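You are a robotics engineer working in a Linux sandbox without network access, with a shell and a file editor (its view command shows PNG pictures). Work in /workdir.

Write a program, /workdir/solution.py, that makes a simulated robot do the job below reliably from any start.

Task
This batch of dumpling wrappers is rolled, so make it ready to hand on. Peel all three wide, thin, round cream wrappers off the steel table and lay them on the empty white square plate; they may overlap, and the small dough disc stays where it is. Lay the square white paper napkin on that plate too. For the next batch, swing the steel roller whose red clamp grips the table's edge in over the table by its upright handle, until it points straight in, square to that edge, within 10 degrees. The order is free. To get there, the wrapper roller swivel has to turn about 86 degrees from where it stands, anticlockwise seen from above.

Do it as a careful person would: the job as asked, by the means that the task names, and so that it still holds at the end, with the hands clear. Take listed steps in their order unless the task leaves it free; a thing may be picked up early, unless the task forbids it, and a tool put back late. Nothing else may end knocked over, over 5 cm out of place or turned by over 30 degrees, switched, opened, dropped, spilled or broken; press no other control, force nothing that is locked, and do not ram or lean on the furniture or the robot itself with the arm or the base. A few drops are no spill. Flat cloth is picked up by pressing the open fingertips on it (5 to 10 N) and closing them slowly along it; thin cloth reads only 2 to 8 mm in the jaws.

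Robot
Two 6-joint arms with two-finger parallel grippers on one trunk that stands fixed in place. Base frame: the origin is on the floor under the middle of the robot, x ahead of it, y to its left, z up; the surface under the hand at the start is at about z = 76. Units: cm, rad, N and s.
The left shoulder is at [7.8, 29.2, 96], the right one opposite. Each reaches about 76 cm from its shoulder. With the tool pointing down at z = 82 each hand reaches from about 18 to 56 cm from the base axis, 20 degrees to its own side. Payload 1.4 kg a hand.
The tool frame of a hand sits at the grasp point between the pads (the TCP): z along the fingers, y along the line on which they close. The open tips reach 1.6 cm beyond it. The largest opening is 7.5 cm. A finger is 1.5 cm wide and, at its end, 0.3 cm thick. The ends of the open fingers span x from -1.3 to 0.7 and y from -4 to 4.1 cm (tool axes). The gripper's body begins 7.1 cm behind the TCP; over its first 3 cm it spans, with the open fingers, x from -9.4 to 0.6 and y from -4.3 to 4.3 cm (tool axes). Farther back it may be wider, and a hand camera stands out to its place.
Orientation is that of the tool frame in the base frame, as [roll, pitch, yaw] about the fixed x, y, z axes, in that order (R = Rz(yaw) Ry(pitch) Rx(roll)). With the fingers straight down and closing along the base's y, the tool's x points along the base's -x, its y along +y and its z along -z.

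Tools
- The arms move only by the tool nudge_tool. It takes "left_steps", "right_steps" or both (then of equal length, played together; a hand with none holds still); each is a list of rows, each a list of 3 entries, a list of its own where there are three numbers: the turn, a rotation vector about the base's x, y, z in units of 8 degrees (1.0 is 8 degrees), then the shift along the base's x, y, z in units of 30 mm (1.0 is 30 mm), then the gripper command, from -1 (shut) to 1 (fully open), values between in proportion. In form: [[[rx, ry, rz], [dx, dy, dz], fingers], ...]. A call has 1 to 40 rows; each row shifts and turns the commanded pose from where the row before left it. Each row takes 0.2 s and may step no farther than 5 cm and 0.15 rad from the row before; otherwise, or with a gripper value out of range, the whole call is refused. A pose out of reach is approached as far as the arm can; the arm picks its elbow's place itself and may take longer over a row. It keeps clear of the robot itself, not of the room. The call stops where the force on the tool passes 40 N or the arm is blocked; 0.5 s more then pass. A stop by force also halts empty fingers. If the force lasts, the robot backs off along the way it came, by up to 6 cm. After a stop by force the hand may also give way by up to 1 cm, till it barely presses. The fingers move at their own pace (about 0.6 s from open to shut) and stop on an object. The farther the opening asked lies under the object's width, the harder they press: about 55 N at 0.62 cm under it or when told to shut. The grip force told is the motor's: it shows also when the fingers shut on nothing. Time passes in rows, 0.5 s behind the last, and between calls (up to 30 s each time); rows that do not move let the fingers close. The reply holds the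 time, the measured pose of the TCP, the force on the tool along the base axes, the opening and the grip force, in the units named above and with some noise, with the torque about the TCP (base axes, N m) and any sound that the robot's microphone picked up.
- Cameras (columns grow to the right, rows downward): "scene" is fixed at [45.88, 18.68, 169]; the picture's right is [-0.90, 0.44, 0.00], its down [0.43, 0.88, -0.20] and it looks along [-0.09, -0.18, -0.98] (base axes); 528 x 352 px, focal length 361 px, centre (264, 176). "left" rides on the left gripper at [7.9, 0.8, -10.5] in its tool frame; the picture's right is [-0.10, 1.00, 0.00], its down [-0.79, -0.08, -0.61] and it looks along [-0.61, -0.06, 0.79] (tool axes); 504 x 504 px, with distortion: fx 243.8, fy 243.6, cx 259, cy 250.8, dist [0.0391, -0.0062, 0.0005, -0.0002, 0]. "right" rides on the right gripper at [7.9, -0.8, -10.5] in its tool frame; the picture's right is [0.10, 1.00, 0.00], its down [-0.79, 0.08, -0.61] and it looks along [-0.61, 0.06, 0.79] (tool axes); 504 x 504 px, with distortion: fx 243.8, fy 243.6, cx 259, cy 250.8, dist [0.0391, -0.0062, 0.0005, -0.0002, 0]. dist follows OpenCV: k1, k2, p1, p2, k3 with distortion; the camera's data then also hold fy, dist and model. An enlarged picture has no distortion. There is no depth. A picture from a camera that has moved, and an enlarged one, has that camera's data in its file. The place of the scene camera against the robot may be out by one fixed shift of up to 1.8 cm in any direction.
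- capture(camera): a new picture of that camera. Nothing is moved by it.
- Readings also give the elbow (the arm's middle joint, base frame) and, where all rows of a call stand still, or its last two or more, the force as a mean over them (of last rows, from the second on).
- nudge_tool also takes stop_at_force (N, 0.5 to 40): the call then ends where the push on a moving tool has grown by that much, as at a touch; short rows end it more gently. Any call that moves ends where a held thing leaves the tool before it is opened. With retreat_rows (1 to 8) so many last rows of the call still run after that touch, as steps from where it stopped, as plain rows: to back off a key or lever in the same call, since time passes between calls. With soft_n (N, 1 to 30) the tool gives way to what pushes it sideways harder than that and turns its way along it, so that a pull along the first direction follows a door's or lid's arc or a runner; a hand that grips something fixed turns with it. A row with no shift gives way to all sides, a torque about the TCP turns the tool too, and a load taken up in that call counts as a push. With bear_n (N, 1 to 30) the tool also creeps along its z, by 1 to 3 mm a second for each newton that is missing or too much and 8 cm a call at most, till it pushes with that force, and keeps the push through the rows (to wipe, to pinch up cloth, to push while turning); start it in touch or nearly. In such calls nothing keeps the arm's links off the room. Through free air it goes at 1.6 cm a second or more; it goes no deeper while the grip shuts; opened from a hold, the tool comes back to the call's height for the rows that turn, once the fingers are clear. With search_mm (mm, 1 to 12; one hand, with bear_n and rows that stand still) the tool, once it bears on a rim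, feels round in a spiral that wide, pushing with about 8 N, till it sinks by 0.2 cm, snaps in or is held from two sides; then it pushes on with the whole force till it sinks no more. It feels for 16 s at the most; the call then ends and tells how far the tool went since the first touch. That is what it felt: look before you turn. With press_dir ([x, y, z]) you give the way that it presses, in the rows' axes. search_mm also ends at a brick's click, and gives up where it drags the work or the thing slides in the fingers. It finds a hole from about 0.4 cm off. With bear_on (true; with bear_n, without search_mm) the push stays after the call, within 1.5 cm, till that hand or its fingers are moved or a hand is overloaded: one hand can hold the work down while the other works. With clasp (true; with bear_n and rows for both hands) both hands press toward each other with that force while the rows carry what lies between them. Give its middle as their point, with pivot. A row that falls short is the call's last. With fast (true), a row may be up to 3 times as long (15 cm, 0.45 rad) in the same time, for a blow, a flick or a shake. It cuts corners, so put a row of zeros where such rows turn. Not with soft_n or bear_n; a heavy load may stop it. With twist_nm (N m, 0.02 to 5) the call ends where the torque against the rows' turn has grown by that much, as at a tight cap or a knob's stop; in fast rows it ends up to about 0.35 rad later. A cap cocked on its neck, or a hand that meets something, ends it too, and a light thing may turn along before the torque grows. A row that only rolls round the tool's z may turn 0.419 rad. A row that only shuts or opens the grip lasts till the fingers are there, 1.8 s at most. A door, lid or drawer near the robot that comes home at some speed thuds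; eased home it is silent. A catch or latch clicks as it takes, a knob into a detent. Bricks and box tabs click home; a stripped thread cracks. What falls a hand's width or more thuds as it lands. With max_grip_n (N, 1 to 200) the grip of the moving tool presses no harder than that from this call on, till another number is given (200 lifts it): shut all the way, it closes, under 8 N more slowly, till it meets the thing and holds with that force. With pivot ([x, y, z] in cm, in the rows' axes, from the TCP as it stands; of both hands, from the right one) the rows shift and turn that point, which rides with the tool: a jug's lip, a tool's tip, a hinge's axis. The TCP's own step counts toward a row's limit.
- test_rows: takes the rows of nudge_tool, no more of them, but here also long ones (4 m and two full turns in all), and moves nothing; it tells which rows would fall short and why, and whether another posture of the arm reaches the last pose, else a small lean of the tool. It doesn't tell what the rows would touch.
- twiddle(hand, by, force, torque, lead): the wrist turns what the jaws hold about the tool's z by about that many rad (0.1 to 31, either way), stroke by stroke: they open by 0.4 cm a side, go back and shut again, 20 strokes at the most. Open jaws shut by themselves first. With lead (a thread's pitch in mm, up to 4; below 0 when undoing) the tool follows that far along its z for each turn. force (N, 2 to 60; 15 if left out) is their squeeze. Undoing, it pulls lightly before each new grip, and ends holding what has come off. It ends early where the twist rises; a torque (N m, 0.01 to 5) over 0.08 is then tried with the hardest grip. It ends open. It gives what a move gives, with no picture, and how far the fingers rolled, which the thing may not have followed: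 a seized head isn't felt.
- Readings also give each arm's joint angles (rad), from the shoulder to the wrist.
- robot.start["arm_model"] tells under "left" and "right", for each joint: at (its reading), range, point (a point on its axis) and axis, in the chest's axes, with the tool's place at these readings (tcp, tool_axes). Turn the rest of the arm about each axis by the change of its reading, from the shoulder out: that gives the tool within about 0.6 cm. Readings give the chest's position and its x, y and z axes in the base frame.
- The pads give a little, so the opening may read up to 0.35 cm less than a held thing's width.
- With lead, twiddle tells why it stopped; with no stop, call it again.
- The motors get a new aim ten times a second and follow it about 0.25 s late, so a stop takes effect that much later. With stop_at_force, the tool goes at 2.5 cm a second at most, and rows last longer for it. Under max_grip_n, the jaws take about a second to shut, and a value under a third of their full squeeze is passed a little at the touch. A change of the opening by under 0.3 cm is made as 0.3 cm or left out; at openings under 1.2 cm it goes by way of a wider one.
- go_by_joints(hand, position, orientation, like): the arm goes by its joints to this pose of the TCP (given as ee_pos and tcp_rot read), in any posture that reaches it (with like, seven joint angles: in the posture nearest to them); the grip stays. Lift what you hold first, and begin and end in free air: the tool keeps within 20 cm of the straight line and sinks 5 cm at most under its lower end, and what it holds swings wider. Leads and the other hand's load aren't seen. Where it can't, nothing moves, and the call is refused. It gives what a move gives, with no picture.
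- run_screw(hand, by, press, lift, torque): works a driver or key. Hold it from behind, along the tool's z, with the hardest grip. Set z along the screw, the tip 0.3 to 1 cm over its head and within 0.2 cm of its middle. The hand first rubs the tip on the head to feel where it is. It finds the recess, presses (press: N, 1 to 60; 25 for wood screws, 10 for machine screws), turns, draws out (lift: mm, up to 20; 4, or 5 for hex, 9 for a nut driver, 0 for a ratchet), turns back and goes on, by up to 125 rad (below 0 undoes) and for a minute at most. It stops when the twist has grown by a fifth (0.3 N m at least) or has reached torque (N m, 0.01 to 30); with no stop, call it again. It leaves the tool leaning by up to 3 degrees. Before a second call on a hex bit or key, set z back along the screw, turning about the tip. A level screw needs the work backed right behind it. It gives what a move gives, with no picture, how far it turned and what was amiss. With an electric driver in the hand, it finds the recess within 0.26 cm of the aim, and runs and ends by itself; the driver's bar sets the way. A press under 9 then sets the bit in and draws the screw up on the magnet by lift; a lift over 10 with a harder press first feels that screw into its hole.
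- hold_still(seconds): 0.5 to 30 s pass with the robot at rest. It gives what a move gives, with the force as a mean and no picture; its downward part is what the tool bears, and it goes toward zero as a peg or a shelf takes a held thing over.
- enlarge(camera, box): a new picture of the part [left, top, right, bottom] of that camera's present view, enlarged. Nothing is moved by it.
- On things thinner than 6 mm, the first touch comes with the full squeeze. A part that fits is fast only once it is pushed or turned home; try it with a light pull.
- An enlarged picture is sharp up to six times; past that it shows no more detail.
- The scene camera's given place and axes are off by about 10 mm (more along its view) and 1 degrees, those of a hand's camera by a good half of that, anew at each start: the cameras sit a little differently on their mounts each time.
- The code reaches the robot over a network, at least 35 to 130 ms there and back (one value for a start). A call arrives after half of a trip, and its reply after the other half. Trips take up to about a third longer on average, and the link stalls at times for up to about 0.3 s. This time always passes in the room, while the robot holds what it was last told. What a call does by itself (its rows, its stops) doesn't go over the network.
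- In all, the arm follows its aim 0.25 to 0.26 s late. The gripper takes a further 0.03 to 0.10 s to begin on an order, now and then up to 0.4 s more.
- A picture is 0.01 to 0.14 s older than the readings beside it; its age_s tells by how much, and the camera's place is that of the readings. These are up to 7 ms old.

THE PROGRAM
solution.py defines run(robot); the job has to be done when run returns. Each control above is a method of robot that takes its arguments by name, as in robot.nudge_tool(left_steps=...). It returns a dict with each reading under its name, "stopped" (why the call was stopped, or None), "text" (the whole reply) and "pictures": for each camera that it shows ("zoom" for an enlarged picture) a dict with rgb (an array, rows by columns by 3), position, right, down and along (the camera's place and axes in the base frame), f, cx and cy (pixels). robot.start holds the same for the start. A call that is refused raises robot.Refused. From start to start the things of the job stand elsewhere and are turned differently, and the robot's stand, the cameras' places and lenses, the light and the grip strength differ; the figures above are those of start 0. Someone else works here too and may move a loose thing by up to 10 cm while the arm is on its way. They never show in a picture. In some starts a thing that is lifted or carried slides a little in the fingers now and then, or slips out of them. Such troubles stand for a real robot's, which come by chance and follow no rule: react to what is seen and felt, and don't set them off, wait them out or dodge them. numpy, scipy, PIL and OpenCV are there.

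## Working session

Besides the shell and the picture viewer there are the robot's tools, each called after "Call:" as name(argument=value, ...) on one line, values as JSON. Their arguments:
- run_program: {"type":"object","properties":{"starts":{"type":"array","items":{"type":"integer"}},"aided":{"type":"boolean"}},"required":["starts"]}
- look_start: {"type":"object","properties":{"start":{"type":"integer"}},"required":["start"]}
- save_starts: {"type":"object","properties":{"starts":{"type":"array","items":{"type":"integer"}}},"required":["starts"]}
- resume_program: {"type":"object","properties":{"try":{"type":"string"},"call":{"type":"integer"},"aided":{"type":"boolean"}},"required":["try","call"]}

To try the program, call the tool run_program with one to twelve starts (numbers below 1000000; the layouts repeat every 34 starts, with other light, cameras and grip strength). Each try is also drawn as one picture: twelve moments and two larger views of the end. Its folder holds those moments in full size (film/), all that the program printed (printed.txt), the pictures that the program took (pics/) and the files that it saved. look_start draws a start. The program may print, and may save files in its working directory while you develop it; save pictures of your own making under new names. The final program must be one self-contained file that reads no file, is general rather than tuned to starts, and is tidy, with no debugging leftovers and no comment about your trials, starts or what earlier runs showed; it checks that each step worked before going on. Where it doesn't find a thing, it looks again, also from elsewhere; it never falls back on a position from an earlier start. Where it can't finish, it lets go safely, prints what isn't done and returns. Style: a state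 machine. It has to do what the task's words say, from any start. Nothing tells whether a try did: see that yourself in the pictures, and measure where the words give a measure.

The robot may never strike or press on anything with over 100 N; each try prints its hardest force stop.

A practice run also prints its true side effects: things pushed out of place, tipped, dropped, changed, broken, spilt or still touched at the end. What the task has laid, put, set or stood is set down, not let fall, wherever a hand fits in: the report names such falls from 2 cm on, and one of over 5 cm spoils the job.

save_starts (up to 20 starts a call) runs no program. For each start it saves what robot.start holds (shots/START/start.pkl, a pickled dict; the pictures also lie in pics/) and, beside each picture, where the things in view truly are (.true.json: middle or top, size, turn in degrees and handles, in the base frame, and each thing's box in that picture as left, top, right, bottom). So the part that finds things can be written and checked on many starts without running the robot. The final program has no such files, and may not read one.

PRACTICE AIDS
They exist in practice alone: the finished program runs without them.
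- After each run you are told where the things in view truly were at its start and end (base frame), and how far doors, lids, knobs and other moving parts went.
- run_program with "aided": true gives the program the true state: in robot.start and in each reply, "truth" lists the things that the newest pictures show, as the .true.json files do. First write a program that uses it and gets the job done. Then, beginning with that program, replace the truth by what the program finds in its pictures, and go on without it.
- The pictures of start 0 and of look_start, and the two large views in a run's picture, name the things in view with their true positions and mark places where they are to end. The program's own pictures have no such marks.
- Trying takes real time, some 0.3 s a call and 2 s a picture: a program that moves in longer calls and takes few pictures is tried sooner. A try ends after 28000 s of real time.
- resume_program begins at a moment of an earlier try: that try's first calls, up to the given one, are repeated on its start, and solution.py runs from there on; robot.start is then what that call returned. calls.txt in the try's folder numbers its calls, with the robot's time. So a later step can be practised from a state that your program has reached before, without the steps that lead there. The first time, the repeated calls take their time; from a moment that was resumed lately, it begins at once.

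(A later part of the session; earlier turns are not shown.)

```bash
        if red.max() < 0.08:
            break
        around = plan.within(plan.points[np.unravel_index(red.argmax(), red.shape)], 5)
        clamp = plan.points[around & (red > 0.6 * red.max())].mean(0)
        clearness, heading, point = best_strip(plan, clamp, np.arange(0, 180, 0.4) * DEG, np.arange(-3, 3, 0.2),
                                               np.arange(-40.0, 41), np.zeros(1))
        if clearness > 0.35:
            inward = heading + np.pi / 2
            return Edge(point, wrapped(inward if point @ unit(inward) > 0 else inward + np.pi))
        red[around] = 0
    return None


def find_roller(views, edge):
    """The roller's rough heading, from the strip of long edges that runs out from its swivel; or None."""
    plan = Plan(views, edge.pivot, 28, edge.pivot[2])
    clearness, heading, _ = best_strip(plan, edge.pivot, edge.inward + np.arange(-95, 95) * DEG, np.zeros(1),
                                       np.arange(6.0, 24), np.arange(-1.8, 1.9, 0.3))
    return heading if clearness > 0.35 else None


def find_handle(view, edge, heading):
    """The handle's middle near `heading`, from its top: a pale ring round a dark hole; or None."""
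    plan = Plan([view], edge.handle(heading), 9, CAP.z, 10)
    bright = smooth(plan.tones[..., 0], 1.2)
    ring = np.min([plan.read(bright, plan.points + 0.8 * unit(angle)) for angle in np.arange(0, 360, 30) * DEG], 0)
    rim = ndimage.maximum_filter(plan.match(CAP.outline(0, 120)), 3)
    on_arc = plan.within(edge.pivot, ROLLER_LENGTH + 3.5) & ~plan.within(edge.pivot, ROLLER_LENGTH - 2.5)
    score = np.clip(10 * (ring - bright), 0, 1) * rim * on_arc * plan.seen
    if score.max() < 0.15:
        return None
    top = plan.points[np.unravel_index(score.argmax(), score.shape)]
    return at_height(top - ahead_and_left(CAP_PLACE, bearing(top - edge.pivot)), HANDLE_GRIP)
E
python3 - <<'E'
s=open('/workdir/dev/p_motion.py').read()
s=s.replace('''def bearing(vector):''','''def ahead_and_left(steps, heading):
    return steps[0] * unit(heading) + steps[1] * unit(heading + np.pi / 2)


def bearing(vector):''')
open('/workdir/dev/p_motion.py','w').write(s)
E
cat > p_job.py <<'E'


# ---------------------------------------------------------------- the job

@dataclass(frozen=True)
class Grip:
    """A way to pinch up a sheet."""
    short: float    # how far short of its middle the fingertips come down
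    opening: float
    press: float
    carry: float    # the height at which it then hangs clear of the plate's rim


# A wrapper is pinched across its middle, so that the opening fingers spread it again; the napkin
# near its edge, so that it can be drawn out flat. Later tries take the later grips.
GRIPS = {WRAPPER: [Grip(0, 5.5, 8, TABLE + 6.5), Grip(0, 4.5, 10, TABLE + 7), Grip(1.5, 3, 7, TABLE + 8.5)],
         NAPKIN: [Grip(3.5, 3, 7, TABLE + 12), Grip(2.5, 4.5, 9, TABLE + 11), Grip(1, 6, 8, TABLE + 9)]}
RUMPLED_GRIPS = [Grip(0, 6.5, 7, TABLE + 9), Grip(1.5, 7.5, 8, TABLE + 10), Grip(-1.5, 7.5, 8, TABLE + 10)]
WANTED = {WRAPPER: 3, NAPKIN: 1}

# Poses of a survey: heading to the arm's own side (degrees), span, height over the table, tilt (degrees).
SURVEY = [(-35, 27, 25, 6), (0, 24, 25, 2), (35, 26, 27, 10), (68, 27, 25, 4),
          (55, 42, 24, 20), (22, 43, 27, 26), (-5, 44, 24, 20), (-30, 44, 26, 28)]


@dataclass(eq=False)
class Sheet:
    """A wrapper or the napkin, not yet on the plate."""
    shape: Shape
    centre: np.ndarray
    flat: bool = True
    misses: int = 0

    @property
    def grip(self):
        grips = GRIPS[self.shape] if self.flat else RUMPLED_GRIPS
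        return grips[self.misses % len(grips)]


class Job:
    """The state machine: each state is a method that returns the next one."""

    def __init__(self, robot):
        self.robot = robot
        self.arms = [Arm(robot, "left"), Arm(robot, "right")]
        self.arm = self.arms[0]
        self.count = Counter()    # of the tries that are limited
        self.first_plan = None    # the table as it was found
        self.edge = self.plate = None
        self.loose, self.laid = [], Counter()
        self.sheet = self.grasp = self.release = None
        self.holding = None       # the sheet or "handle"
        self.cream = 0.0          # how much wrapper showed on the plate at the last look, cm²
        self.roller = self.handle = self.arc = None
        self.roller_done = False

    def run(self):
        state = self.survey
        while state:
            try:
                state = state()
            except Blocked as trouble:
                print(f"Stopped in {state.__name__}: {trouble}")
                state = self.recover if self.may("stop", 25) else self.finish if self.may("finish", 3) else None
        self.report()

    def may(self, what, limit):
        """Counts one more try at something, and tells whether it is still within its limit."""
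        self.count[what] += 1
        return self.count[what] <= limit

    def use(self, arm):
        for other in self.arms:
            if other is not arm:
                other.park()
        self.arm = arm

    def view(self):
        return View(self.robot.capture(camera=self.arm.side)["pictures"][self.arm.side], self.arm)

    def view_from(self, pose):
        self.arm.fly(pose)
        return self.view()

    def on_table(self, plan):
        """The mask of places on the table, beside the plate, that an arm might reach."""
        near = np.any([plan.within(arm.shoulder, 76) for arm in self.arms], 0)
        inside = self.edge.depth(plan.points) > 1 if self.edge else True
        return near & inside & (~self.plate.covers(plan.points) if self.plate else True)

    # ------------------------------------------------------------ overview

    def survey(self):
        """Looks over the whole table with both hands, each time from other places."""
        rounds, views = self.count["survey"], []
        self.count["survey"] += 1
        for arm in self.arms[::-1]:
            self.use(arm)
            arm.rise(CLEAR)
            for heading, span, height, tilt in SURVEY:
                heading += (0, 14, -7, 7)[rounds % 4]
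                pose = arm.out(arm.outward * heading * DEG, span + 2 * (rounds % 3), TABLE + height, tilt * DEG)
                views.append(self.view_from(arm.nearest(pose)))
        if rounds == 0:
            calibrate(self.arms, views)
        plan, rims = (Plan(views, (42, 0), np.array([48, 100]), z) for z in (WRAPPER.z, PLATE.z))
        self.edge = self.edge or find_edge(plan)
        if self.edge and self.roller is None:
            self.roller = find_roller(views, self.edge)
        self.plate = None
        self.plate = next(iter(rims.find(PLATE, self.on_table(rims))), None)
        self.loose = [Sheet(shape, each.centre) for shape in WANTED
                      for each in plan.find(shape, self.on_table(plan))[:WANTED[shape] - self.laid[shape]]]
        self.first_plan = self.first_plan or plan
        return self.choose

    def choose(self):
        """Takes up what comes next: the wrappers from far to near, the napkin, the roller."""
        for shape, wanted in WANTED.items():
            if self.laid[shape] >= wanted or self.count[shape] >= 10 * wanted:
                continue
            plans = [(sheet, *found) for sheet in self.loose
                     if sheet.shape is shape and self.plate and (found := self.plan_grasp(sheet))]
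            if plans:
                self.sheet, arm, self.grasp = max(plans, key=lambda plan: plan[1].span_to(plan[0].centre))
                self.count[shape] += 1
                self.use(arm)
                return self.look
            if self.may(("search", shape), 3):
                return self.survey
        if not self.roller_done:
            if self.roller is not None and self.may("handle", 8):
                return self.find_handle
            if self.roller is None and self.may("search for the roller", 2):
                return self.survey
        return self.finish

    # ------------------------------------------------------------ sheets

    def plan_grasp(self, sheet):
        """The arm that takes this sheet to the plate most easily, and its pose for the pinch; or None."""
        options = []
        for arm in self.arms:
            down = arm.leaning(self.plate_pose(arm, 0, 0), 43 * DEG)
            for shorter in (0, 1, 2) if down else ():
                pose = arm.over(sheet.centre, TOUCH).back(min(sheet.grip.short + shorter, sheet.shape.half - 1))
                if pose := arm.leaning(pose):
                    pose = pose.back(np.sin(pose.tilt))
                    strain = max(pose.tilt, down.tilt) / DEG
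                    cost = strain + 5 * max(strain - 42, 0) + 4 * shorter + 10 * (arm is not self.arm)
                    options.append((cost, arm, pose))
        return min(options, key=lambda option: option[0])[1:] if options else None

    def plate_pose(self, arm, ahead, left):
        """The upright pose with the fingertips on the plate's floor, so far from its middle."""
        heading, span = arm.heading_to(self.plate.centre), max(arm.span_to(self.plate.centre), 23.5)
        return arm.over(arm.shoulder + ahead_and_left((span + ahead, left), heading), TOUCH + PLATE_FLOOR)

    def look(self):
        """Finds the sheet anew from just over it, since it may have been moved."""
        arm, sheet, grasp = self.arm, self.sheet, self.grasp
        steps = [(0, 11), (0, 5)] if sheet.shape is WRAPPER else [(-8, 14), (8, 14), (0, 9)]
        views = []
        for left, height in steps:
            pose = grasp.moved(ahead_and_left((0, left), grasp.heading) + height * UP)
            views.append(self.view_from(arm.drawn_in(pose)))
            if sheet.shape is NAPKIN and len(views) < len(steps):
                continue
            plan = Plan(views[-1:] if sheet.shape is WRAPPER else views, sheet.centre, 22, sheet.shape.z)
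            found = self.spot(plan, sheet)
            if found is None:
                self.loose.remove(sheet)
                return self.choose
            moved = apart(found.centre, sheet.centre) > 1.5 or found.flat != sheet.flat
            sheet.centre, sheet.flat = found.centre, found.flat
            if moved:
                return self.choose
        planned = self.plan_grasp(sheet)
        if planned is None or planned[0] is not arm:
            return self.choose
        self.grasp = planned[1]
        return self.pinch

    def spot(self, plan, sheet):
        """The sheet as the plan shows it near its last known place, flat or rumpled; or None."""
        where = self.on_table(plan) & plan.within(sheet.centre, 14)
        for other in self.loose:
            if other is not sheet and other.shape is sheet.shape:
                where &= ~plan.within(other.centre, 2.5)
        found = [Sheet(sheet.shape, each.centre) for each in plan.find(sheet.shape, where)]
        return min(found, key=lambda each: apart(each.centre, sheet.centre), default=None)

    def pinch(self):
        """Presses the open fingertips on the sheet, closes them along it and peels it up."""
        arm, sheet, grasp, grip = self.arm, self.sheet, self.grasp, self.sheet.grip
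        arm.follow([grasp.moved(2.5 * UP)], grip.opening, step=1.5, dwell=2)
        arm.follow([grasp], step=0.6)
        arm.follow([grasp], step=0.5, press=grip.press, dwell=1)
        if sheet.flat and grip.opening > 4:
            grasp = arm.find_level(grasp, grip.press)
        arm.ease_fingers(1.5)
        arm.shut(200)
        self.holding = sheet if arm.width > HELD else None
        arm.follow([grasp], step=0.8)
        arm.rise(grip.carry, step=1.0)
        if self.holding and arm.width > HELD:
            return self.carry
        self.holding = None
        sheet.misses += 1
        arm.ease_fingers(MAX_OPENING, 2)
        return self.choose

    def carry(self):
        """Brings the sheet, low over the table, to the plate and makes sure of where the plate stands."""
        arm, height = self.arm, self.sheet.grip.carry
        for extra in (0, 8):
            down = arm.leaning(self.plate_pose(arm, 0, 0)) or self.plate_pose(arm, 0, 0)
            arm.travel(arm.drawn_in(down.back(4).at(height + extra)), step=2)
            if arm.width <= HELD:
                return self.recover
            before = self.plate.centre
            if self.refind_plate([self.view()]):
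                moved = apart(before, self.plate.centre) > 3
                return self.carry if moved and self.may("follow the plate", 10) else self.lay
        return self.put_back

    def refind_plate(self, views):
        plan = Plan(views, self.plate.centre, 27, PLATE.z)
        found = plan.find(PLATE, plan.within(self.plate.centre, 15))
        self.plate = max(found, key=lambda each: each.edge * each.seen, default=self.plate)
        return bool(found)

    def lay(self):
        """Lays the sheet on the plate, the wrappers in a row like shingles."""
        arm, sheet = self.arm, self.sheet
        ahead, left = (2.5 * (self.laid[WRAPPER] - 1), 0) if sheet.shape is WRAPPER else (0, 2)
        pose = self.plate_pose(arm, ahead - max(sheet.grip.short, 0), left)
        self.set_down(arm.leaning(pose, 43 * DEG) or arm.drawn_in(pose))
        return self.check

    def put_back(self):
        """Returns the sheet to the table, for the plate is not to be seen."""
        self.set_down(self.grasp)
        self.plate = None
        return self.choose

    def set_down(self, pose):
        """Lowers the held sheet to where `pose` touches, lets go of it there and lifts the hand off."""
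        arm, grip = self.arm, self.sheet.grip
        if grip.short > 1:
            start = arm.drawn_in(pose.back(-5).at(grip.carry))
            arm.travel(start, step=2)
            pose = pose.moved(1.2 * UP)
            arm.follow([start.at(pose.point[2] + 0.7 * (grip.carry - pose.point[2])), pose], step=0.6, dwell=1)
        else:
            arm.travel(arm.drawn_in(pose.at(grip.carry)), step=2)
            arm.follow([pose], step=0.6)
            arm.follow([pose], step=0.5, press=3, dwell=1)
        self.holding, self.release = None, pose.point
        arm.ease_fingers(grip.opening)
        arm.follow([pose], step=0.8)
        arm.rise(pose.point[2] + 6, step=1.0)

    def check(self):
        """Looks whether the sheet that has left the hand lies on the plate."""
        arm, sheet = self.arm, self.sheet
        over = arm.leaning(self.plate_pose(arm, 0, 0)) or self.plate_pose(arm, 0, 0)
        view = self.view_from(arm.drawn_in(over.at(TABLE + 17)))
        self.refind_plate([view])
        plan = Plan([view], self.plate.centre, 22, TABLE + PLATE_FLOOR)
        before, self.cream = self.cream, plan.cream_on_plate(self.plate).sum() / plan.scale ** 2
        self.loose.remove(sheet)
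        if (self.cream > before + 5) if sheet.shape is WRAPPER else (self.cream < before - 10):
            self.laid[sheet.shape] += 1
        return self.choose

    # ------------------------------------------------------------ roller

    def plan_arc(self, arm, handle):
        """The poses in which this arm would lead the handle round till the roller points in; or None."""
        pivot = self.edge.pivot
        now, radius = bearing(handle - pivot), apart(handle, pivot)
        turn = wrapped(self.edge.inward + 1 * DEG - now)
        headings = now + np.linspace(0, turn, int(abs(turn) / (3 * DEG)) + 2)
        for aside, tilt in itertools.product((0, 15, -15, 30, -30), (40, 45, 50, 55)):
            arc = [Pose(at_height(pivot + radius * unit(heading), HANDLE_GRIP), heading + aside * DEG, tilt * DEG)
                   for heading in headings]
            if all(arm.reaches(pose.moved(1.5 * unit(arm.heading_to(pose.point)))) and arm.reaches(pose)
                   for pose in arc[-1:] + arc[::4]):
                return arc
        return None

    def find_handle(self):
        """Looks at the handle from over the roller, and decides whether the roller has to be swung."""
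        handle = self.edge.handle(self.roller)
        middle = handle + self.edge.handle(self.edge.inward)
        arms = sorted(self.arms, key=lambda arm: arm.span_to(middle / 2))
        arm = next((arm for arm in arms if self.plan_arc(arm, handle)), None)
        if arm is None:
            return self.finish
        self.use(arm)
        arm.rise(CLEAR)
        views = []
        for steps in ((-8, 0), (-12, 5), (-4, -5)):
            pose = Pose(at_height(handle + ahead_and_left(steps, self.roller), TABLE + 23), self.roller, 15 * DEG)
            views.append(self.view_from(arm.nearest(pose)))
            if (found := find_handle(views[-1], self.edge, self.roller)) is not None:
                self.roller = bearing(found - self.edge.pivot)
                self.roller_done = abs(wrapped(self.roller - self.edge.inward)) < 5 * DEG
                self.arc = None if self.roller_done else self.plan_arc(arm, found)
                return self.grip_handle if self.arc else self.choose
        self.roller = None
        return self.choose

    def grip_handle(self):
        arm, pose = self.arm, self.arc[0]
        arm.travel(arm.drawn_in(pose.back(7).moved(10 * UP)), MAX_OPENING)
        arm.follow([pose.back(6).moved(3 * UP)], step=1.5)
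        self.holding = "handle"
        arm.follow([pose.back(3).moved(1.5 * UP), pose], step=1.0, dwell=1)
        arm.shut(25)
        return self.swing if 1.5 < arm.width < 4.5 else self.leave_handle

    def swing(self):
        self.arm.follow(self.arc[1:], step=0.8, dwell=2)
        return self.leave_handle

    def leave_handle(self):
        arm = self.arm
        pose = replace(arm.pose, roll=0.0)
        self.roller = bearing(pose.point - self.edge.pivot)
        arm.ease_fingers(MAX_OPENING, 1)
        arm.follow([arm.drawn_in(pose.back(3 * share).moved(2 * share * UP)) for share in (1, 2)], step=1.0)
        self.holding = None
        arm.rise(CLEAR)
        return self.choose

    # ------------------------------------------------------------ trouble and end

    def recover(self):
        """Goes on from a move that was cut short."""
        arm = self.arm
        if self.holding == "handle":
            return self.leave_handle
        if self.holding and arm.width > HELD:
            arm.rise(self.sheet.grip.carry)
            return self.carry if self.may("carry on", 6) else self.put_back
        if self.holding:
            self.holding, self.release = None, arm.pose.point
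            arm.rise(TABLE + 10)
            return self.check
        arm.rise(CLEAR)
        return self.choose

    def finish(self):
        """Lets go of whatever is held, and takes both hands away."""
        if self.holding == "handle":
            self.leave_handle()
        elif self.holding:
            self.set_down(self.grasp)
        for arm in self.arms:
            arm.park()

    def report(self):
        missing = [f"{wanted - self.laid[shape]} {shape.name}(s) not seen on the plate"
                   for shape, wanted in WANTED.items() if self.laid[shape] < wanted]
        if not self.roller_done:
            missing.append("the roller not seen to point straight in")
        print("Not done: " + "; ".join(missing) + "." if missing else "Done.")


def run(robot):
    Job(robot).run()
E
cat > rec.py <<'E'


import pickle as _pk, time as _tm, functools as _ft
np.set_printoptions(precision=2,suppress=True,linewidth=200)
_OUT=['out.txt']
def say(*a): print(*a,file=open(_OUT[0],'a'))
class Recorder:
    def __init__(s,robot):
        s.r=robot; s.start=robot.start; s.Refused=robot.Refused; s.tag=''; s.n=0
        _pk.dump({k:v for k,v in robot.start.items() if k!='pictures'},open('start.pkl','wb'))
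    def __getattr__(s,name):
        def call(**k):
            r=getattr(s.r,name)(**k); s.n+=1
            e=dict(call=name,tag=s.tag,args={a:b for a,b in k.items() if 'steps' not in a},rows=len(k.get('left_steps',k.get('right_steps',[]))),side='left' if 'left_steps' in k else 'right',r={a:b for a,b in r.items() if a not in('pictures',)},
                   pics={c:{a:b for a,b in p.items() if a!='rgb'} for c,p in r.get('pictures',{}).items()})
            with open('log.pkl','ab') as f: _pk.dump(e,f)
            return r
        return call
def _wrap(name):
    f=getattr(Job,name)
    @_ft.wraps(f)
    def g(self):
        self.robot.tag=name; n=self.robot.n
        try: nxt=f(self)
        except Blocked as e: say('%s #%d BLOCKED %s'%(name,n,e),self.arm.pose.point,'w',self.arm.width); raise
        a=self.arm; x=''
        if name=='survey': x='loose %s plate %s roller %s err %s'%([(s.shape.name[0],s.centre[:2].round(1).tolist()) for s in self.loose],self.plate and self.plate.centre[:2],self.roller and round(self.roller/DEG,1),[(b.errors.joints/DEG).round(1) for b in self.arms])
        if name=='look': x='%s %s flat %s tilt %.0f'%(self.sheet.shape.name,self.sheet.centre[:2],self.sheet.flat,self.grasp.tilt/DEG)
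        if name=='pinch': x='w %.2f level %.2f'%(a.width,a.level_roll/DEG)
        if name=='carry': x='w %.2f plate %s e%.2f s%.2f'%(a.width,self.plate.centre[:2],self.plate.edge,self.plate.seen)
        if name=='check': x='cream %.0f laid %s'%(self.cream,list(self.laid.values()))
        if name in('find_handle','leave_handle'): x='roller %s'%(self.roller and round((self.roller-self.edge.inward)/DEG,1))
        if name=='grip_handle': x='w %.2f off %s tilt %.0f'%(a.width,a.pose.point-self.arc[0].point,self.arc[0].tilt/DEG)
        if name not in('choose',) or nxt.__name__=='survey': say('%s #%d t%.0f %s -> %s %s'%(name,n,a.reading['t'],a.side[0],nxt and nxt.__name__,x))
        return nxt
    setattr(Job,name,g)
for _n in 'survey choose look pinch carry lay put_back check find_handle grip_handle swing leave_handle recover finish search inspect'.split():
    if hasattr(Job,_n): _wrap(_n)
_follow=Arm.follow
def _f(self,poses,opening=None,step=2.5,dwell=0,press=0.0):
    _follow(self,poses,opening,step,dwell,press); g=poses[-1]; p=self.pose
    if g.point[2]<81 and dwell and (step!=2.5): say('     at z%.1f press %g err'%(g.point[2],press),turn_matrix(g.heading*UP).T@(p.point-g.point),'tilt %.1f roll %.1f Fz %.1f'%((p.tilt-g.tilt)/DEG,(p.roll-g.roll)/DEG,self.read('force')[2]))
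    elif g.point[2]<81 and dwell: say('        cmd %.1f roll %.2f M %.2f'%(g.roll/DEG,p.roll/DEG,self.read('moment')@unit(g.heading)))
Arm.follow=_f
def run(robot):
    Job(Recorder(robot)).run()
E
cat > build.sh <<'E'
cd /workdir/dev; cat head0.py p_motion.py p_view.py p_map.py p_roller.py p_job.py > ../solution.py
if [ "$1" = dev ]; then cat rec.py $2 >> ../solution.py; fi
python3 -c "import ast;ast.parse(open('/workdir/solution.py').read())"
E
sh build.sh dev; python3 runmock.py 0; cat /tmp/mk/out.txt | head -30; rm /tmp/mk/*
```

```text
Not done: 3 wrapper(s) not seen on the plate; 1 napkin(s) not seen on the plate; the roller not seen to point straight in.
0 ok 406 130
-35 77.6 -10 15
-35 77.6 2 15
-35 77.6 15 15
-35 87 -10 15
-35 87 2 15
-35 87 15 15
-35 100 -10 15
-35 100 2 15
-35 100 15 15
0 77.6 -10 15
0 77.6 2 15
0 77.6 15 15
0 87 -10 15
0 87 2 15
0 87 15 15
0 100 -10 15
0 100 2 15
0 100 15 15
40 77.6 -10 15
40 77.6 2 15
40 77.6 15 15
40 87 -10 15
40 87 2 15
40 87 15 15
40 100 -10 15
40 100 2 15
40 100 15 15
75 77.6 -10 15
75 77.6 2 15
75 77.6 15 15
```

```bash
cd /workdir; ls; ls dev runs; wc -l dev/*.py solution.py; cat dev/build.sh; cat dev/head0.py dev/p_motion.py
```

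```text
dev
pics
runs
shots
solution.py
start0
dev:
build.sh
calib.pkl
common.py
data.py
e1.py
e2.py
e3.py
e4.py
e5.py
e6.py
e7.py
e8.py
e9.py
h.png
head0.py
kin.py
left_med.png
lib0.py
m0.png
m18.png
m27.png
m9.png
mock.py
mont.py
p_job.py
p_map.py
p_motion.py
p_motion_v1.py
p_roller.py
p_view.py
plot.py
rec.py
right_med.png
runmock.py
t1.py
t10.py
t11.py
t12.py
t13.py
t14.py
t15.py
t16.py
t17.py
t18.py
t19.py
t2.py
t20.py
t21.py
t22.py
t23.py
t24.py
t25.py
t26.py
t3.py
t4.py
t5.pkl
t5.py
t6.py
t7.py
t8.py
t9.py
v.png
vis0.py
vis1.py

runs:
003_start0
004_start2
005_start12
005_start2
005_start20
005_start23
005_start27
005_start31
006_start12
006_start2
006_start27
007_start12
007_start20
007_start27
008_start12
008_start2
008_start20
008_start31
009_start20
010_start0
010_start121
010_start150
010_start20
010_start21
010_start23
010_start24
010_start36
010_start52
010_start61
010_start65
010_start77
011_start0
012_start121
012_start20
012_start21
012_start23
012_start24
012_start36
012_start52
012_start61
012_start65
012_start77
013_start20
    10 dev/common.py
    30 dev/data.py
    24 dev/e1.py
    40 dev/e2.py
    30 dev/e3.py
    47 dev/e4.py
    30 dev/e5.py
    53 dev/e6.py
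    10 dev/e7.py
    35 dev/e8.py
    18 dev/e9.py
    32 dev/head0.py
    29 dev/kin.py
    40 dev/lib0.py
    25 dev/mock.py
    10 dev/mont.py
   373 dev/p_job.py
   183 dev/p_map.py
   337 dev/p_motion.py
   226 dev/p_motion_v1.py
    72 dev/p_roller.py
   203 dev/p_view.py
    14 dev/plot.py
    46 dev/rec.py
     8 dev/runmock.py
    17 dev/t1.py
    29 dev/t10.py
    10 dev/t11.py
    15 dev/t12.py
    15 dev/t13.py
    11 dev/t14.py
    10 dev/t15.py
    14 dev/t16.py
    17 dev/t17.py
    20 dev/t18.py
    18 dev/t19.py
    24 dev/t2.py
    20 dev/t20.py
    10 dev/t21.py
    11 dev/t22.py
     8 dev/t23.py
    12 dev/t24.py
    17 dev/t25.py
    21 dev/t26.py
    12 dev/t3.py
    15 dev/t4.py
    22 dev/t5.py
     6 dev/t6.py
    33 dev/t7.py
    37 dev/t8.py
     9 dev/t9.py
    13 dev/vis0.py
    87 dev/vis1.py
  1246 solution.py
  3704 total
cd /workdir/dev; cat head0.py p_motion.py p_view.py p_map.py p_roller.py p_job.py > ../solution.py
if [ "$1" = dev ]; then cat rec.py $2 >> ../solution.py; fi
python3 -c "import ast;ast.parse(open('/workdir/solution.py').read())"
"""Lays three dumpling wrappers and a napkin on the plate, and swings the roller in over the table.

The hand cameras first survey the table, and their views calibrate the arms. A state machine (`Job`)
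then takes one thing at a time: it looks, acts, and looks again to check. Units: cm, rad, N.
"""
import itertools
from collections import Counter
from dataclasses import dataclass, replace

import cv2
import numpy as np
from scipy import ndimage, signal
from scipy.optimize import least_squares
from scipy.spatial.distance import cdist
from scipy.spatial.transform import Rotation

DEG = np.pi / 180
UP = np.array([0.0, 0.0, 1.0])
TABLE = 76.0
CLEAR = TABLE + 20        # at this height the hand passes over everything

MAX_OPENING = 7.5
TOUCH = TABLE + 1.65      # height of the TCP with the fingertips on a sheet
HELD = 0.06               # shut jaws that read more than this have a sheet between them
FINGERTIPS = np.array([[0.53, -3.95, 1.6], [0.53, 3.95, 1.6]])  # of the open hand, in the tool frame

PLATE_FLOOR = 0.9         # over the table
PIVOT = (2.8, 0.8)        # the roller's swivel from its clamp: in over the table, and to the left
ROLLER_LENGTH = 27.2      # from the swivel to the handle
CAP_PLACE = (0.5, 0.4)    # the handle's top from its middle: along the roller, and to the left
HANDLE_GRIP = TABLE + 7
HANDLE_TOP = TABLE + 11.5

# ---------------------------------------------------------------- geometry

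def unit(angle):
    """The level unit vector of a heading."""
    return np.array([np.cos(angle), np.sin(angle), 0.0])


def ahead_and_left(steps, heading):
    return steps[0] * unit(heading) + steps[1] * unit(heading + np.pi / 2)


def bearing(vector):
    return float(np.arctan2(vector[1], vector[0]))


def wrapped(angle):
    return (angle + np.pi) % (2 * np.pi) - np.pi


def at_height(point, z):
    return np.array([point[0], point[1], z], float)


def apart(a, b):
    """The level distance of two points."""
    return float(np.hypot(a[0] - b[0], a[1] - b[1]))


def turn_matrix(vector):
    return Rotation.from_rotvec(vector).as_matrix()


def turn_between(before, after):
    return Rotation.from_matrix(after @ before.T).as_rotvec()


@dataclass
class Pose:
    """A tool that leans out by `tilt` along `heading`, its fingertips `roll` off level."""
    point: np.ndarray
    heading: float
    tilt: float
    roll: float = 0.0

    @property
    def axes(self):
        c, s = np.cos(self.heading), np.sin(self.heading)
        ct, st = np.cos(self.tilt), np.sin(self.tilt)
        level = np.array([[-ct * c, -s, st * c], [-ct * s, c, st * s], [-st, 0, -ct]])
        return turn_matrix(self.roll * unit(self.heading)) @ level

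    def moved(self, shift):
        return replace(self, point=self.point + shift)

    def at(self, z):
        return replace(self, point=at_height(self.point, z))

    def back(self, distance):
        return self.moved(-distance * unit(self.heading))


# ---------------------------------------------------------------- arms

class Chain:
    """The kinematics of one arm."""
    JOINTS = [0, 1, 3, 4, 5, 6]
    COMPLIANCE = 1 / np.array([80.0, 80.0, 80.0, 20.0, 10.0, 10.0])  # rad per N m
    LEAST_BEND = 0.5  # a straighter elbow has its rows cut short

    def __init__(self, start, side):
        model = start["arm_model"][side]
        chest, origin = np.array(start["chest axes"]).T, np.array(start["chest position"])
        self.rest = np.array(model["at"])[self.JOINTS]
        self.limits = np.array(model["range"])[self.JOINTS] + [0.07, -0.07]
        self.limits[2, 0] = self.LEAST_BEND
        self.points = np.array(model["point"])[self.JOINTS] @ chest.T + origin
        axes = np.array(model["axis"])[self.JOINTS] @ chest.T
        self.axes = axes / np.linalg.norm(axes, axis=1)[:, None]
        self.tcp = chest @ np.array(model["tcp"]) + origin
        self.tool = Rotation.from_matrix(chest @ np.array(model["tool_axes"]).T).as_matrix()

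    def forward(self, angles):
        """The tool's place, its axes and the Jacobian (cm, rad)."""
        turn, shift, axes, points = np.eye(3), np.zeros(3), [], []
        steps = turn_matrix(self.axes * (angles - self.rest)[:, None])
        for axis, point, step in zip(self.axes, self.points, steps):
            axes.append(turn @ axis)
            points.append(turn @ point + shift)
            shift, turn = shift + turn @ (point - step @ point), turn @ step
        tcp, axes = turn @ self.tcp + shift, np.array(axes)
        return tcp, turn @ self.tool, np.vstack([np.cross(axes, tcp - points).T, axes.T])

    def solve(self, point, axes, offsets):
        """The readings of joints that are `offsets` out at this tool pose; None if out of reach."""
        weight = np.array([1, 1, 1, 20, 20, 20])
        angles = self.rest.copy()
        for _ in range(40):
            tcp, tool, jacobian = self.forward(angles + offsets)
            error = weight * np.r_[point - tcp, turn_between(tool, axes)]
            if np.linalg.norm(error) < 0.03:
                return angles
            jacobian = weight[:, None] * jacobian
            step = jacobian.T @ np.linalg.solve(jacobian @ jacobian.T + np.eye(6), error)
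            before = angles
            angles = np.clip(angles + step * min(1, 0.4 / np.abs(step).max()), *self.limits.T)
            if np.abs(angles - before).max() < 1e-4:
                break
        return None

    def give(self, angles, force):
        """How far the soft joints yield to a push from below at the TCP."""
        return self.COMPLIANCE * self.forward(angles)[2][2] / 100 * force


class Errors:
    """How an arm and its camera truly stand against their readings."""
    SPREAD = np.r_[np.array([1.0, 1.2, 1.5, 3.5, 2.5, 2.5]) * DEG, [2.0] * 3, [0.5 * DEG] * 3, 0.35, 0.35, 0.7]

    def __init__(self, values=np.zeros(15)):
        self.values = values
        self.joints, self.shift, self.camera_turn, self.camera_shift = np.split(values, [6, 9, 12])


class Blocked(Exception):
    """A move could not be made to its end."""


class Arm:
    """One arm, moved by true tool poses."""
    EASY_BEND = 0.85      # the tool rather leans out than straighten the elbow beyond this,
    EASY_TILT = 36 * DEG  # but only so far

    def __init__(self, robot, side):
        self.robot, self.side = robot, side
        self.outward = 1 if side == "left" else -1
        self.chain = Chain(robot.start, side)
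        self.shoulder = self.chain.points[0]
        self.errors = Errors()
        self.level_roll = 0.0
        self.reading = robot.start
        self.opening = self.width
        self.aim = self.angles

    def read(self, name):
        return np.array(self.reading[f"{self.side}_{name}"], float)

    @property
    def width(self):
        return float(self.read("grip_width"))

    @property
    def angles(self):
        return self.read("joint angles")[Chain.JOINTS]

    def true_tool(self, angles, errors):
        point, axes, _ = self.chain.forward(angles + errors.joints)
        return point + errors.shift, axes

    @property
    def pose(self):
        point, axes = self.true_tool(self.angles, self.errors)
        heading = wrapped(bearing(axes[:, 1]) - np.pi / 2)
        tilt = np.arctan2(axes[:, 2] @ unit(heading), -axes[2, 2])
        return Pose(point, heading, float(tilt), float(np.arcsin(axes[2, 1])))

    def heading_to(self, point):
        return bearing(np.asarray(point)[:2] - self.shoulder[:2])

    def span_to(self, point):
        return apart(point, self.shoulder)

    def out(self, heading, span, z, tilt):
        """The pose that stands `span` from the shoulder along `heading`."""
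        return Pose(at_height(self.shoulder + span * unit(heading), z), heading, tilt)

    def over(self, point, z):
        """The upright pose over a point."""
        return Pose(at_height(point, z), self.heading_to(point), 2 * DEG, self.level_roll)

    def solve(self, pose):
        return self.chain.solve(pose.point - self.errors.shift, pose.axes, self.errors.joints)

    def cramped(self, pose):
        """Whether the hand would come too near its own shoulder."""
        return self.span_to(pose.point) < 19 + 0.4 * max(pose.tilt / DEG, 0)

    def stretches_to(self, pose):
        angles = self.solve(pose)
        return angles is not None and (angles[2] > self.EASY_BEND or pose.tilt >= self.EASY_TILT)

    def reaches(self, pose):
        return not self.cramped(pose) and self.stretches_to(pose)

    def leaning(self, pose, most=50 * DEG):
        """`pose`, leaning out as little farther as its reach needs; None past the tilt `most`."""
        low, high = pose.tilt, most
        if self.stretches_to(pose):
            return None if self.cramped(pose) else pose
        if not self.stretches_to(replace(pose, tilt=high)):
            return None
        while high - low > 1 * DEG:
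            middle = (low + high) / 2
            low, high = (low, middle) if self.stretches_to(replace(pose, tilt=middle)) else (middle, high)
        return replace(pose, tilt=high)

    def drawn_in(self, pose):
        """`pose`, or the nearest one toward or away from the shoulder that is in reach."""
        inward = -unit(self.heading_to(pose.point)) * (-1 if self.cramped(pose) else 1)
        for distance in np.arange(0, 40, 0.5):
            if self.reaches(pose.moved(distance * inward)):
                return pose.moved(distance * inward)
        raise Blocked("out of reach")

    def nearest(self, pose):
        """A pose in reach that is much like `pose`."""
        return self.leaning(pose, pose.tilt + 10 * DEG) or self.drawn_in(replace(pose, tilt=max(pose.tilt, 8 * DEG)))

    def command(self, pose, press):
        """The joint angles to aim at for the tool to stand at `pose`, bearing down with `press` N."""
        angles = self.solve(pose)
        if angles is None:
            raise Blocked("out of reach")
        return np.clip(angles - self.chain.give(angles, press), *(self.chain.limits + [-0.04, 0.04]).T)

    def send(self, rows, **options):
        for first in range(0, len(rows), 40):
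            try:
                self.reading = self.robot.nudge_tool(**{f"{self.side}_steps": rows[first:first + 40]}, **options)
                trouble = self.reading["stopped"] or ("out of reach" in self.reading["text"] and "out of reach")
            except self.robot.Refused as refusal:
                trouble = str(refusal)
            if trouble:
                self.aim = self.angles
                raise Blocked(trouble)

    def row(self, opening, turn=np.zeros(3), shift=np.zeros(3)):
        return [(turn / (8 * DEG)).tolist(), (shift / 3).tolist(), float(np.clip(2 * opening / MAX_OPENING - 1, -1, 1))]

    def follow(self, poses, opening=None, step=2.5, dwell=0, press=0.0):
        """Runs through `poses` in rows of about `step` cm, then stands for `dwell` rows.

        An elbow that is nearly straight is moved slowly, or the hand would stray from its readings.
        """
        commands = [self.command(pose, press) for pose in poses]
        self.opening = self.opening if opening is None else opening
        point, axes, _ = self.chain.forward(self.aim)
        rows = []
        for angles in commands:
            end, end_axes, _ = self.chain.forward(angles)
            count = max(np.linalg.norm(end - point) / step, np.linalg.norm(turn_between(axes, end_axes)) / 0.1,
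                        20 * abs(angles[2] - self.aim[2]) / (angles[2] * self.aim[2]), 1)
            for between in np.linspace(self.aim, angles, int(np.ceil(count)) + 1)[1:]:
                end, end_axes, _ = self.chain.forward(between)
                rows.append(self.row(self.opening, turn_between(axes, end_axes), end - point))
                point, axes = end, end_axes
            self.aim = angles
        self.send(rows + [self.row(self.opening)] * dwell)

    def on_aim(self):
        """In free air: whether the tool is where it was sent. If not, it starts afresh from there."""
        (point, axes, _), (aimed, aimed_axes, _) = self.chain.forward(self.angles), self.chain.forward(self.aim)
        if np.linalg.norm(point - aimed) < 1.8 and np.linalg.norm(turn_between(axes, aimed_axes)) < 4 * DEG:
            return True
        self.aim = self.angles
        return False

    def swing_path(self, goal):
        """Poses that lead round the shoulder to `goal`, leaning out where they must."""
        start = self.pose
        ends = [np.array([self.heading_to(p.point), self.span_to(p.point), p.point[2], p.tilt,
                          wrapped(p.heading - self.heading_to(p.point))]) for p in (start, goal)]
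        count = int(np.ceil(max(np.linalg.norm(goal.point - start.point) / 5,
                                np.linalg.norm(turn_between(start.axes, goal.axes)) / 0.18, 1)))
        path = []
        for share in np.arange(1, count) / count:
            heading, span, z, tilt, aside = ends[0] + share * (ends[1] - ends[0])
            path.append(self.nearest(replace(self.out(heading, span, z, tilt), heading=heading + aside)))
        return path + [goal]

    def travel(self, goal, opening=None, step=3.0):
        """Swings to `goal` through free air."""
        for _ in range(2):
            self.follow(self.swing_path(goal), opening, step, dwell=2)
            if self.on_aim():
                return
        raise Blocked("the hand did not arrive")

    def fly(self, goal):
        """Goes to `goal` with the hand open; where the way is long, over all that stands on the table."""
        if apart(self.pose.point, goal.point) > 24:
            self.rise(CLEAR)
            if goal.point[2] < CLEAR:
                self.travel(self.nearest(goal.at(CLEAR)), MAX_OPENING)
        self.travel(goal, MAX_OPENING)

    def rise(self, z, step=2.0):
        """Goes straight up to `z`, and in toward the shoulder where that is out of reach."""
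        pose = replace(self.pose, roll=self.level_roll)
        if pose.point[2] < z - 0.5:
            heights = np.linspace(pose.point[2], z, int((z - pose.point[2]) / 2) + 2)[1:]
            self.follow([self.drawn_in(pose.at(height)) for height in heights], step=step)
            self.on_aim()

    def park(self):
        """Leaves the table to the other arm."""
        rest = self.nearest(self.out(self.outward * 40 * DEG, 25, 100, 8 * DEG))
        if np.linalg.norm(self.pose.point - rest.point) > 3:
            self.rise(CLEAR)
            self.travel(rest, MAX_OPENING)

    def ease_fingers(self, opening, step=0.5):
        """Opens or closes the fingers slowly, with the arm at rest."""
        count = max(1, int(abs(opening - self.opening) / step))
        openings = np.linspace(self.opening, opening, count + 1)[1:]
        self.opening = opening
        self.send([self.row(each) for each in openings])

    def shut(self, force):
        self.opening = 0.0
        self.send([self.row(0.0)] * 3, max_grip_n=force)

    def find_level(self, pose, press):
        """Rocks the pressed fingertips from one to the other; the torque changes sides where they are level."""
        felt = []
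        self.follow([replace(pose, roll=pose.roll + 4 * DEG)], press=press)
        for roll in pose.roll + np.arange(3, -6, -1.2) * DEG:
            self.follow([replace(pose, roll=roll)], press=press, dwell=1)
            felt.append((self.pose.roll, self.read("moment") @ unit(pose.heading)))
            rolls, torques = np.array(felt).T
            if roll < pose.roll - 2.5 * DEG and np.ptp(torques) > 0.15:
                break
        weights = np.clip(np.diff(torques), 0, None) ** 2
        if np.ptp(torques) > 0.15 and weights.sum() > 0:
            self.level_roll = float(np.average((rolls[1:] + rolls[:-1]) / 2, weights=weights))
        self.follow([replace(pose, roll=self.level_roll + sway * DEG) for sway in (1.5, 1.5, -0.7, 0)], press=press)
        return replace(pose, roll=self.level_roll)
```

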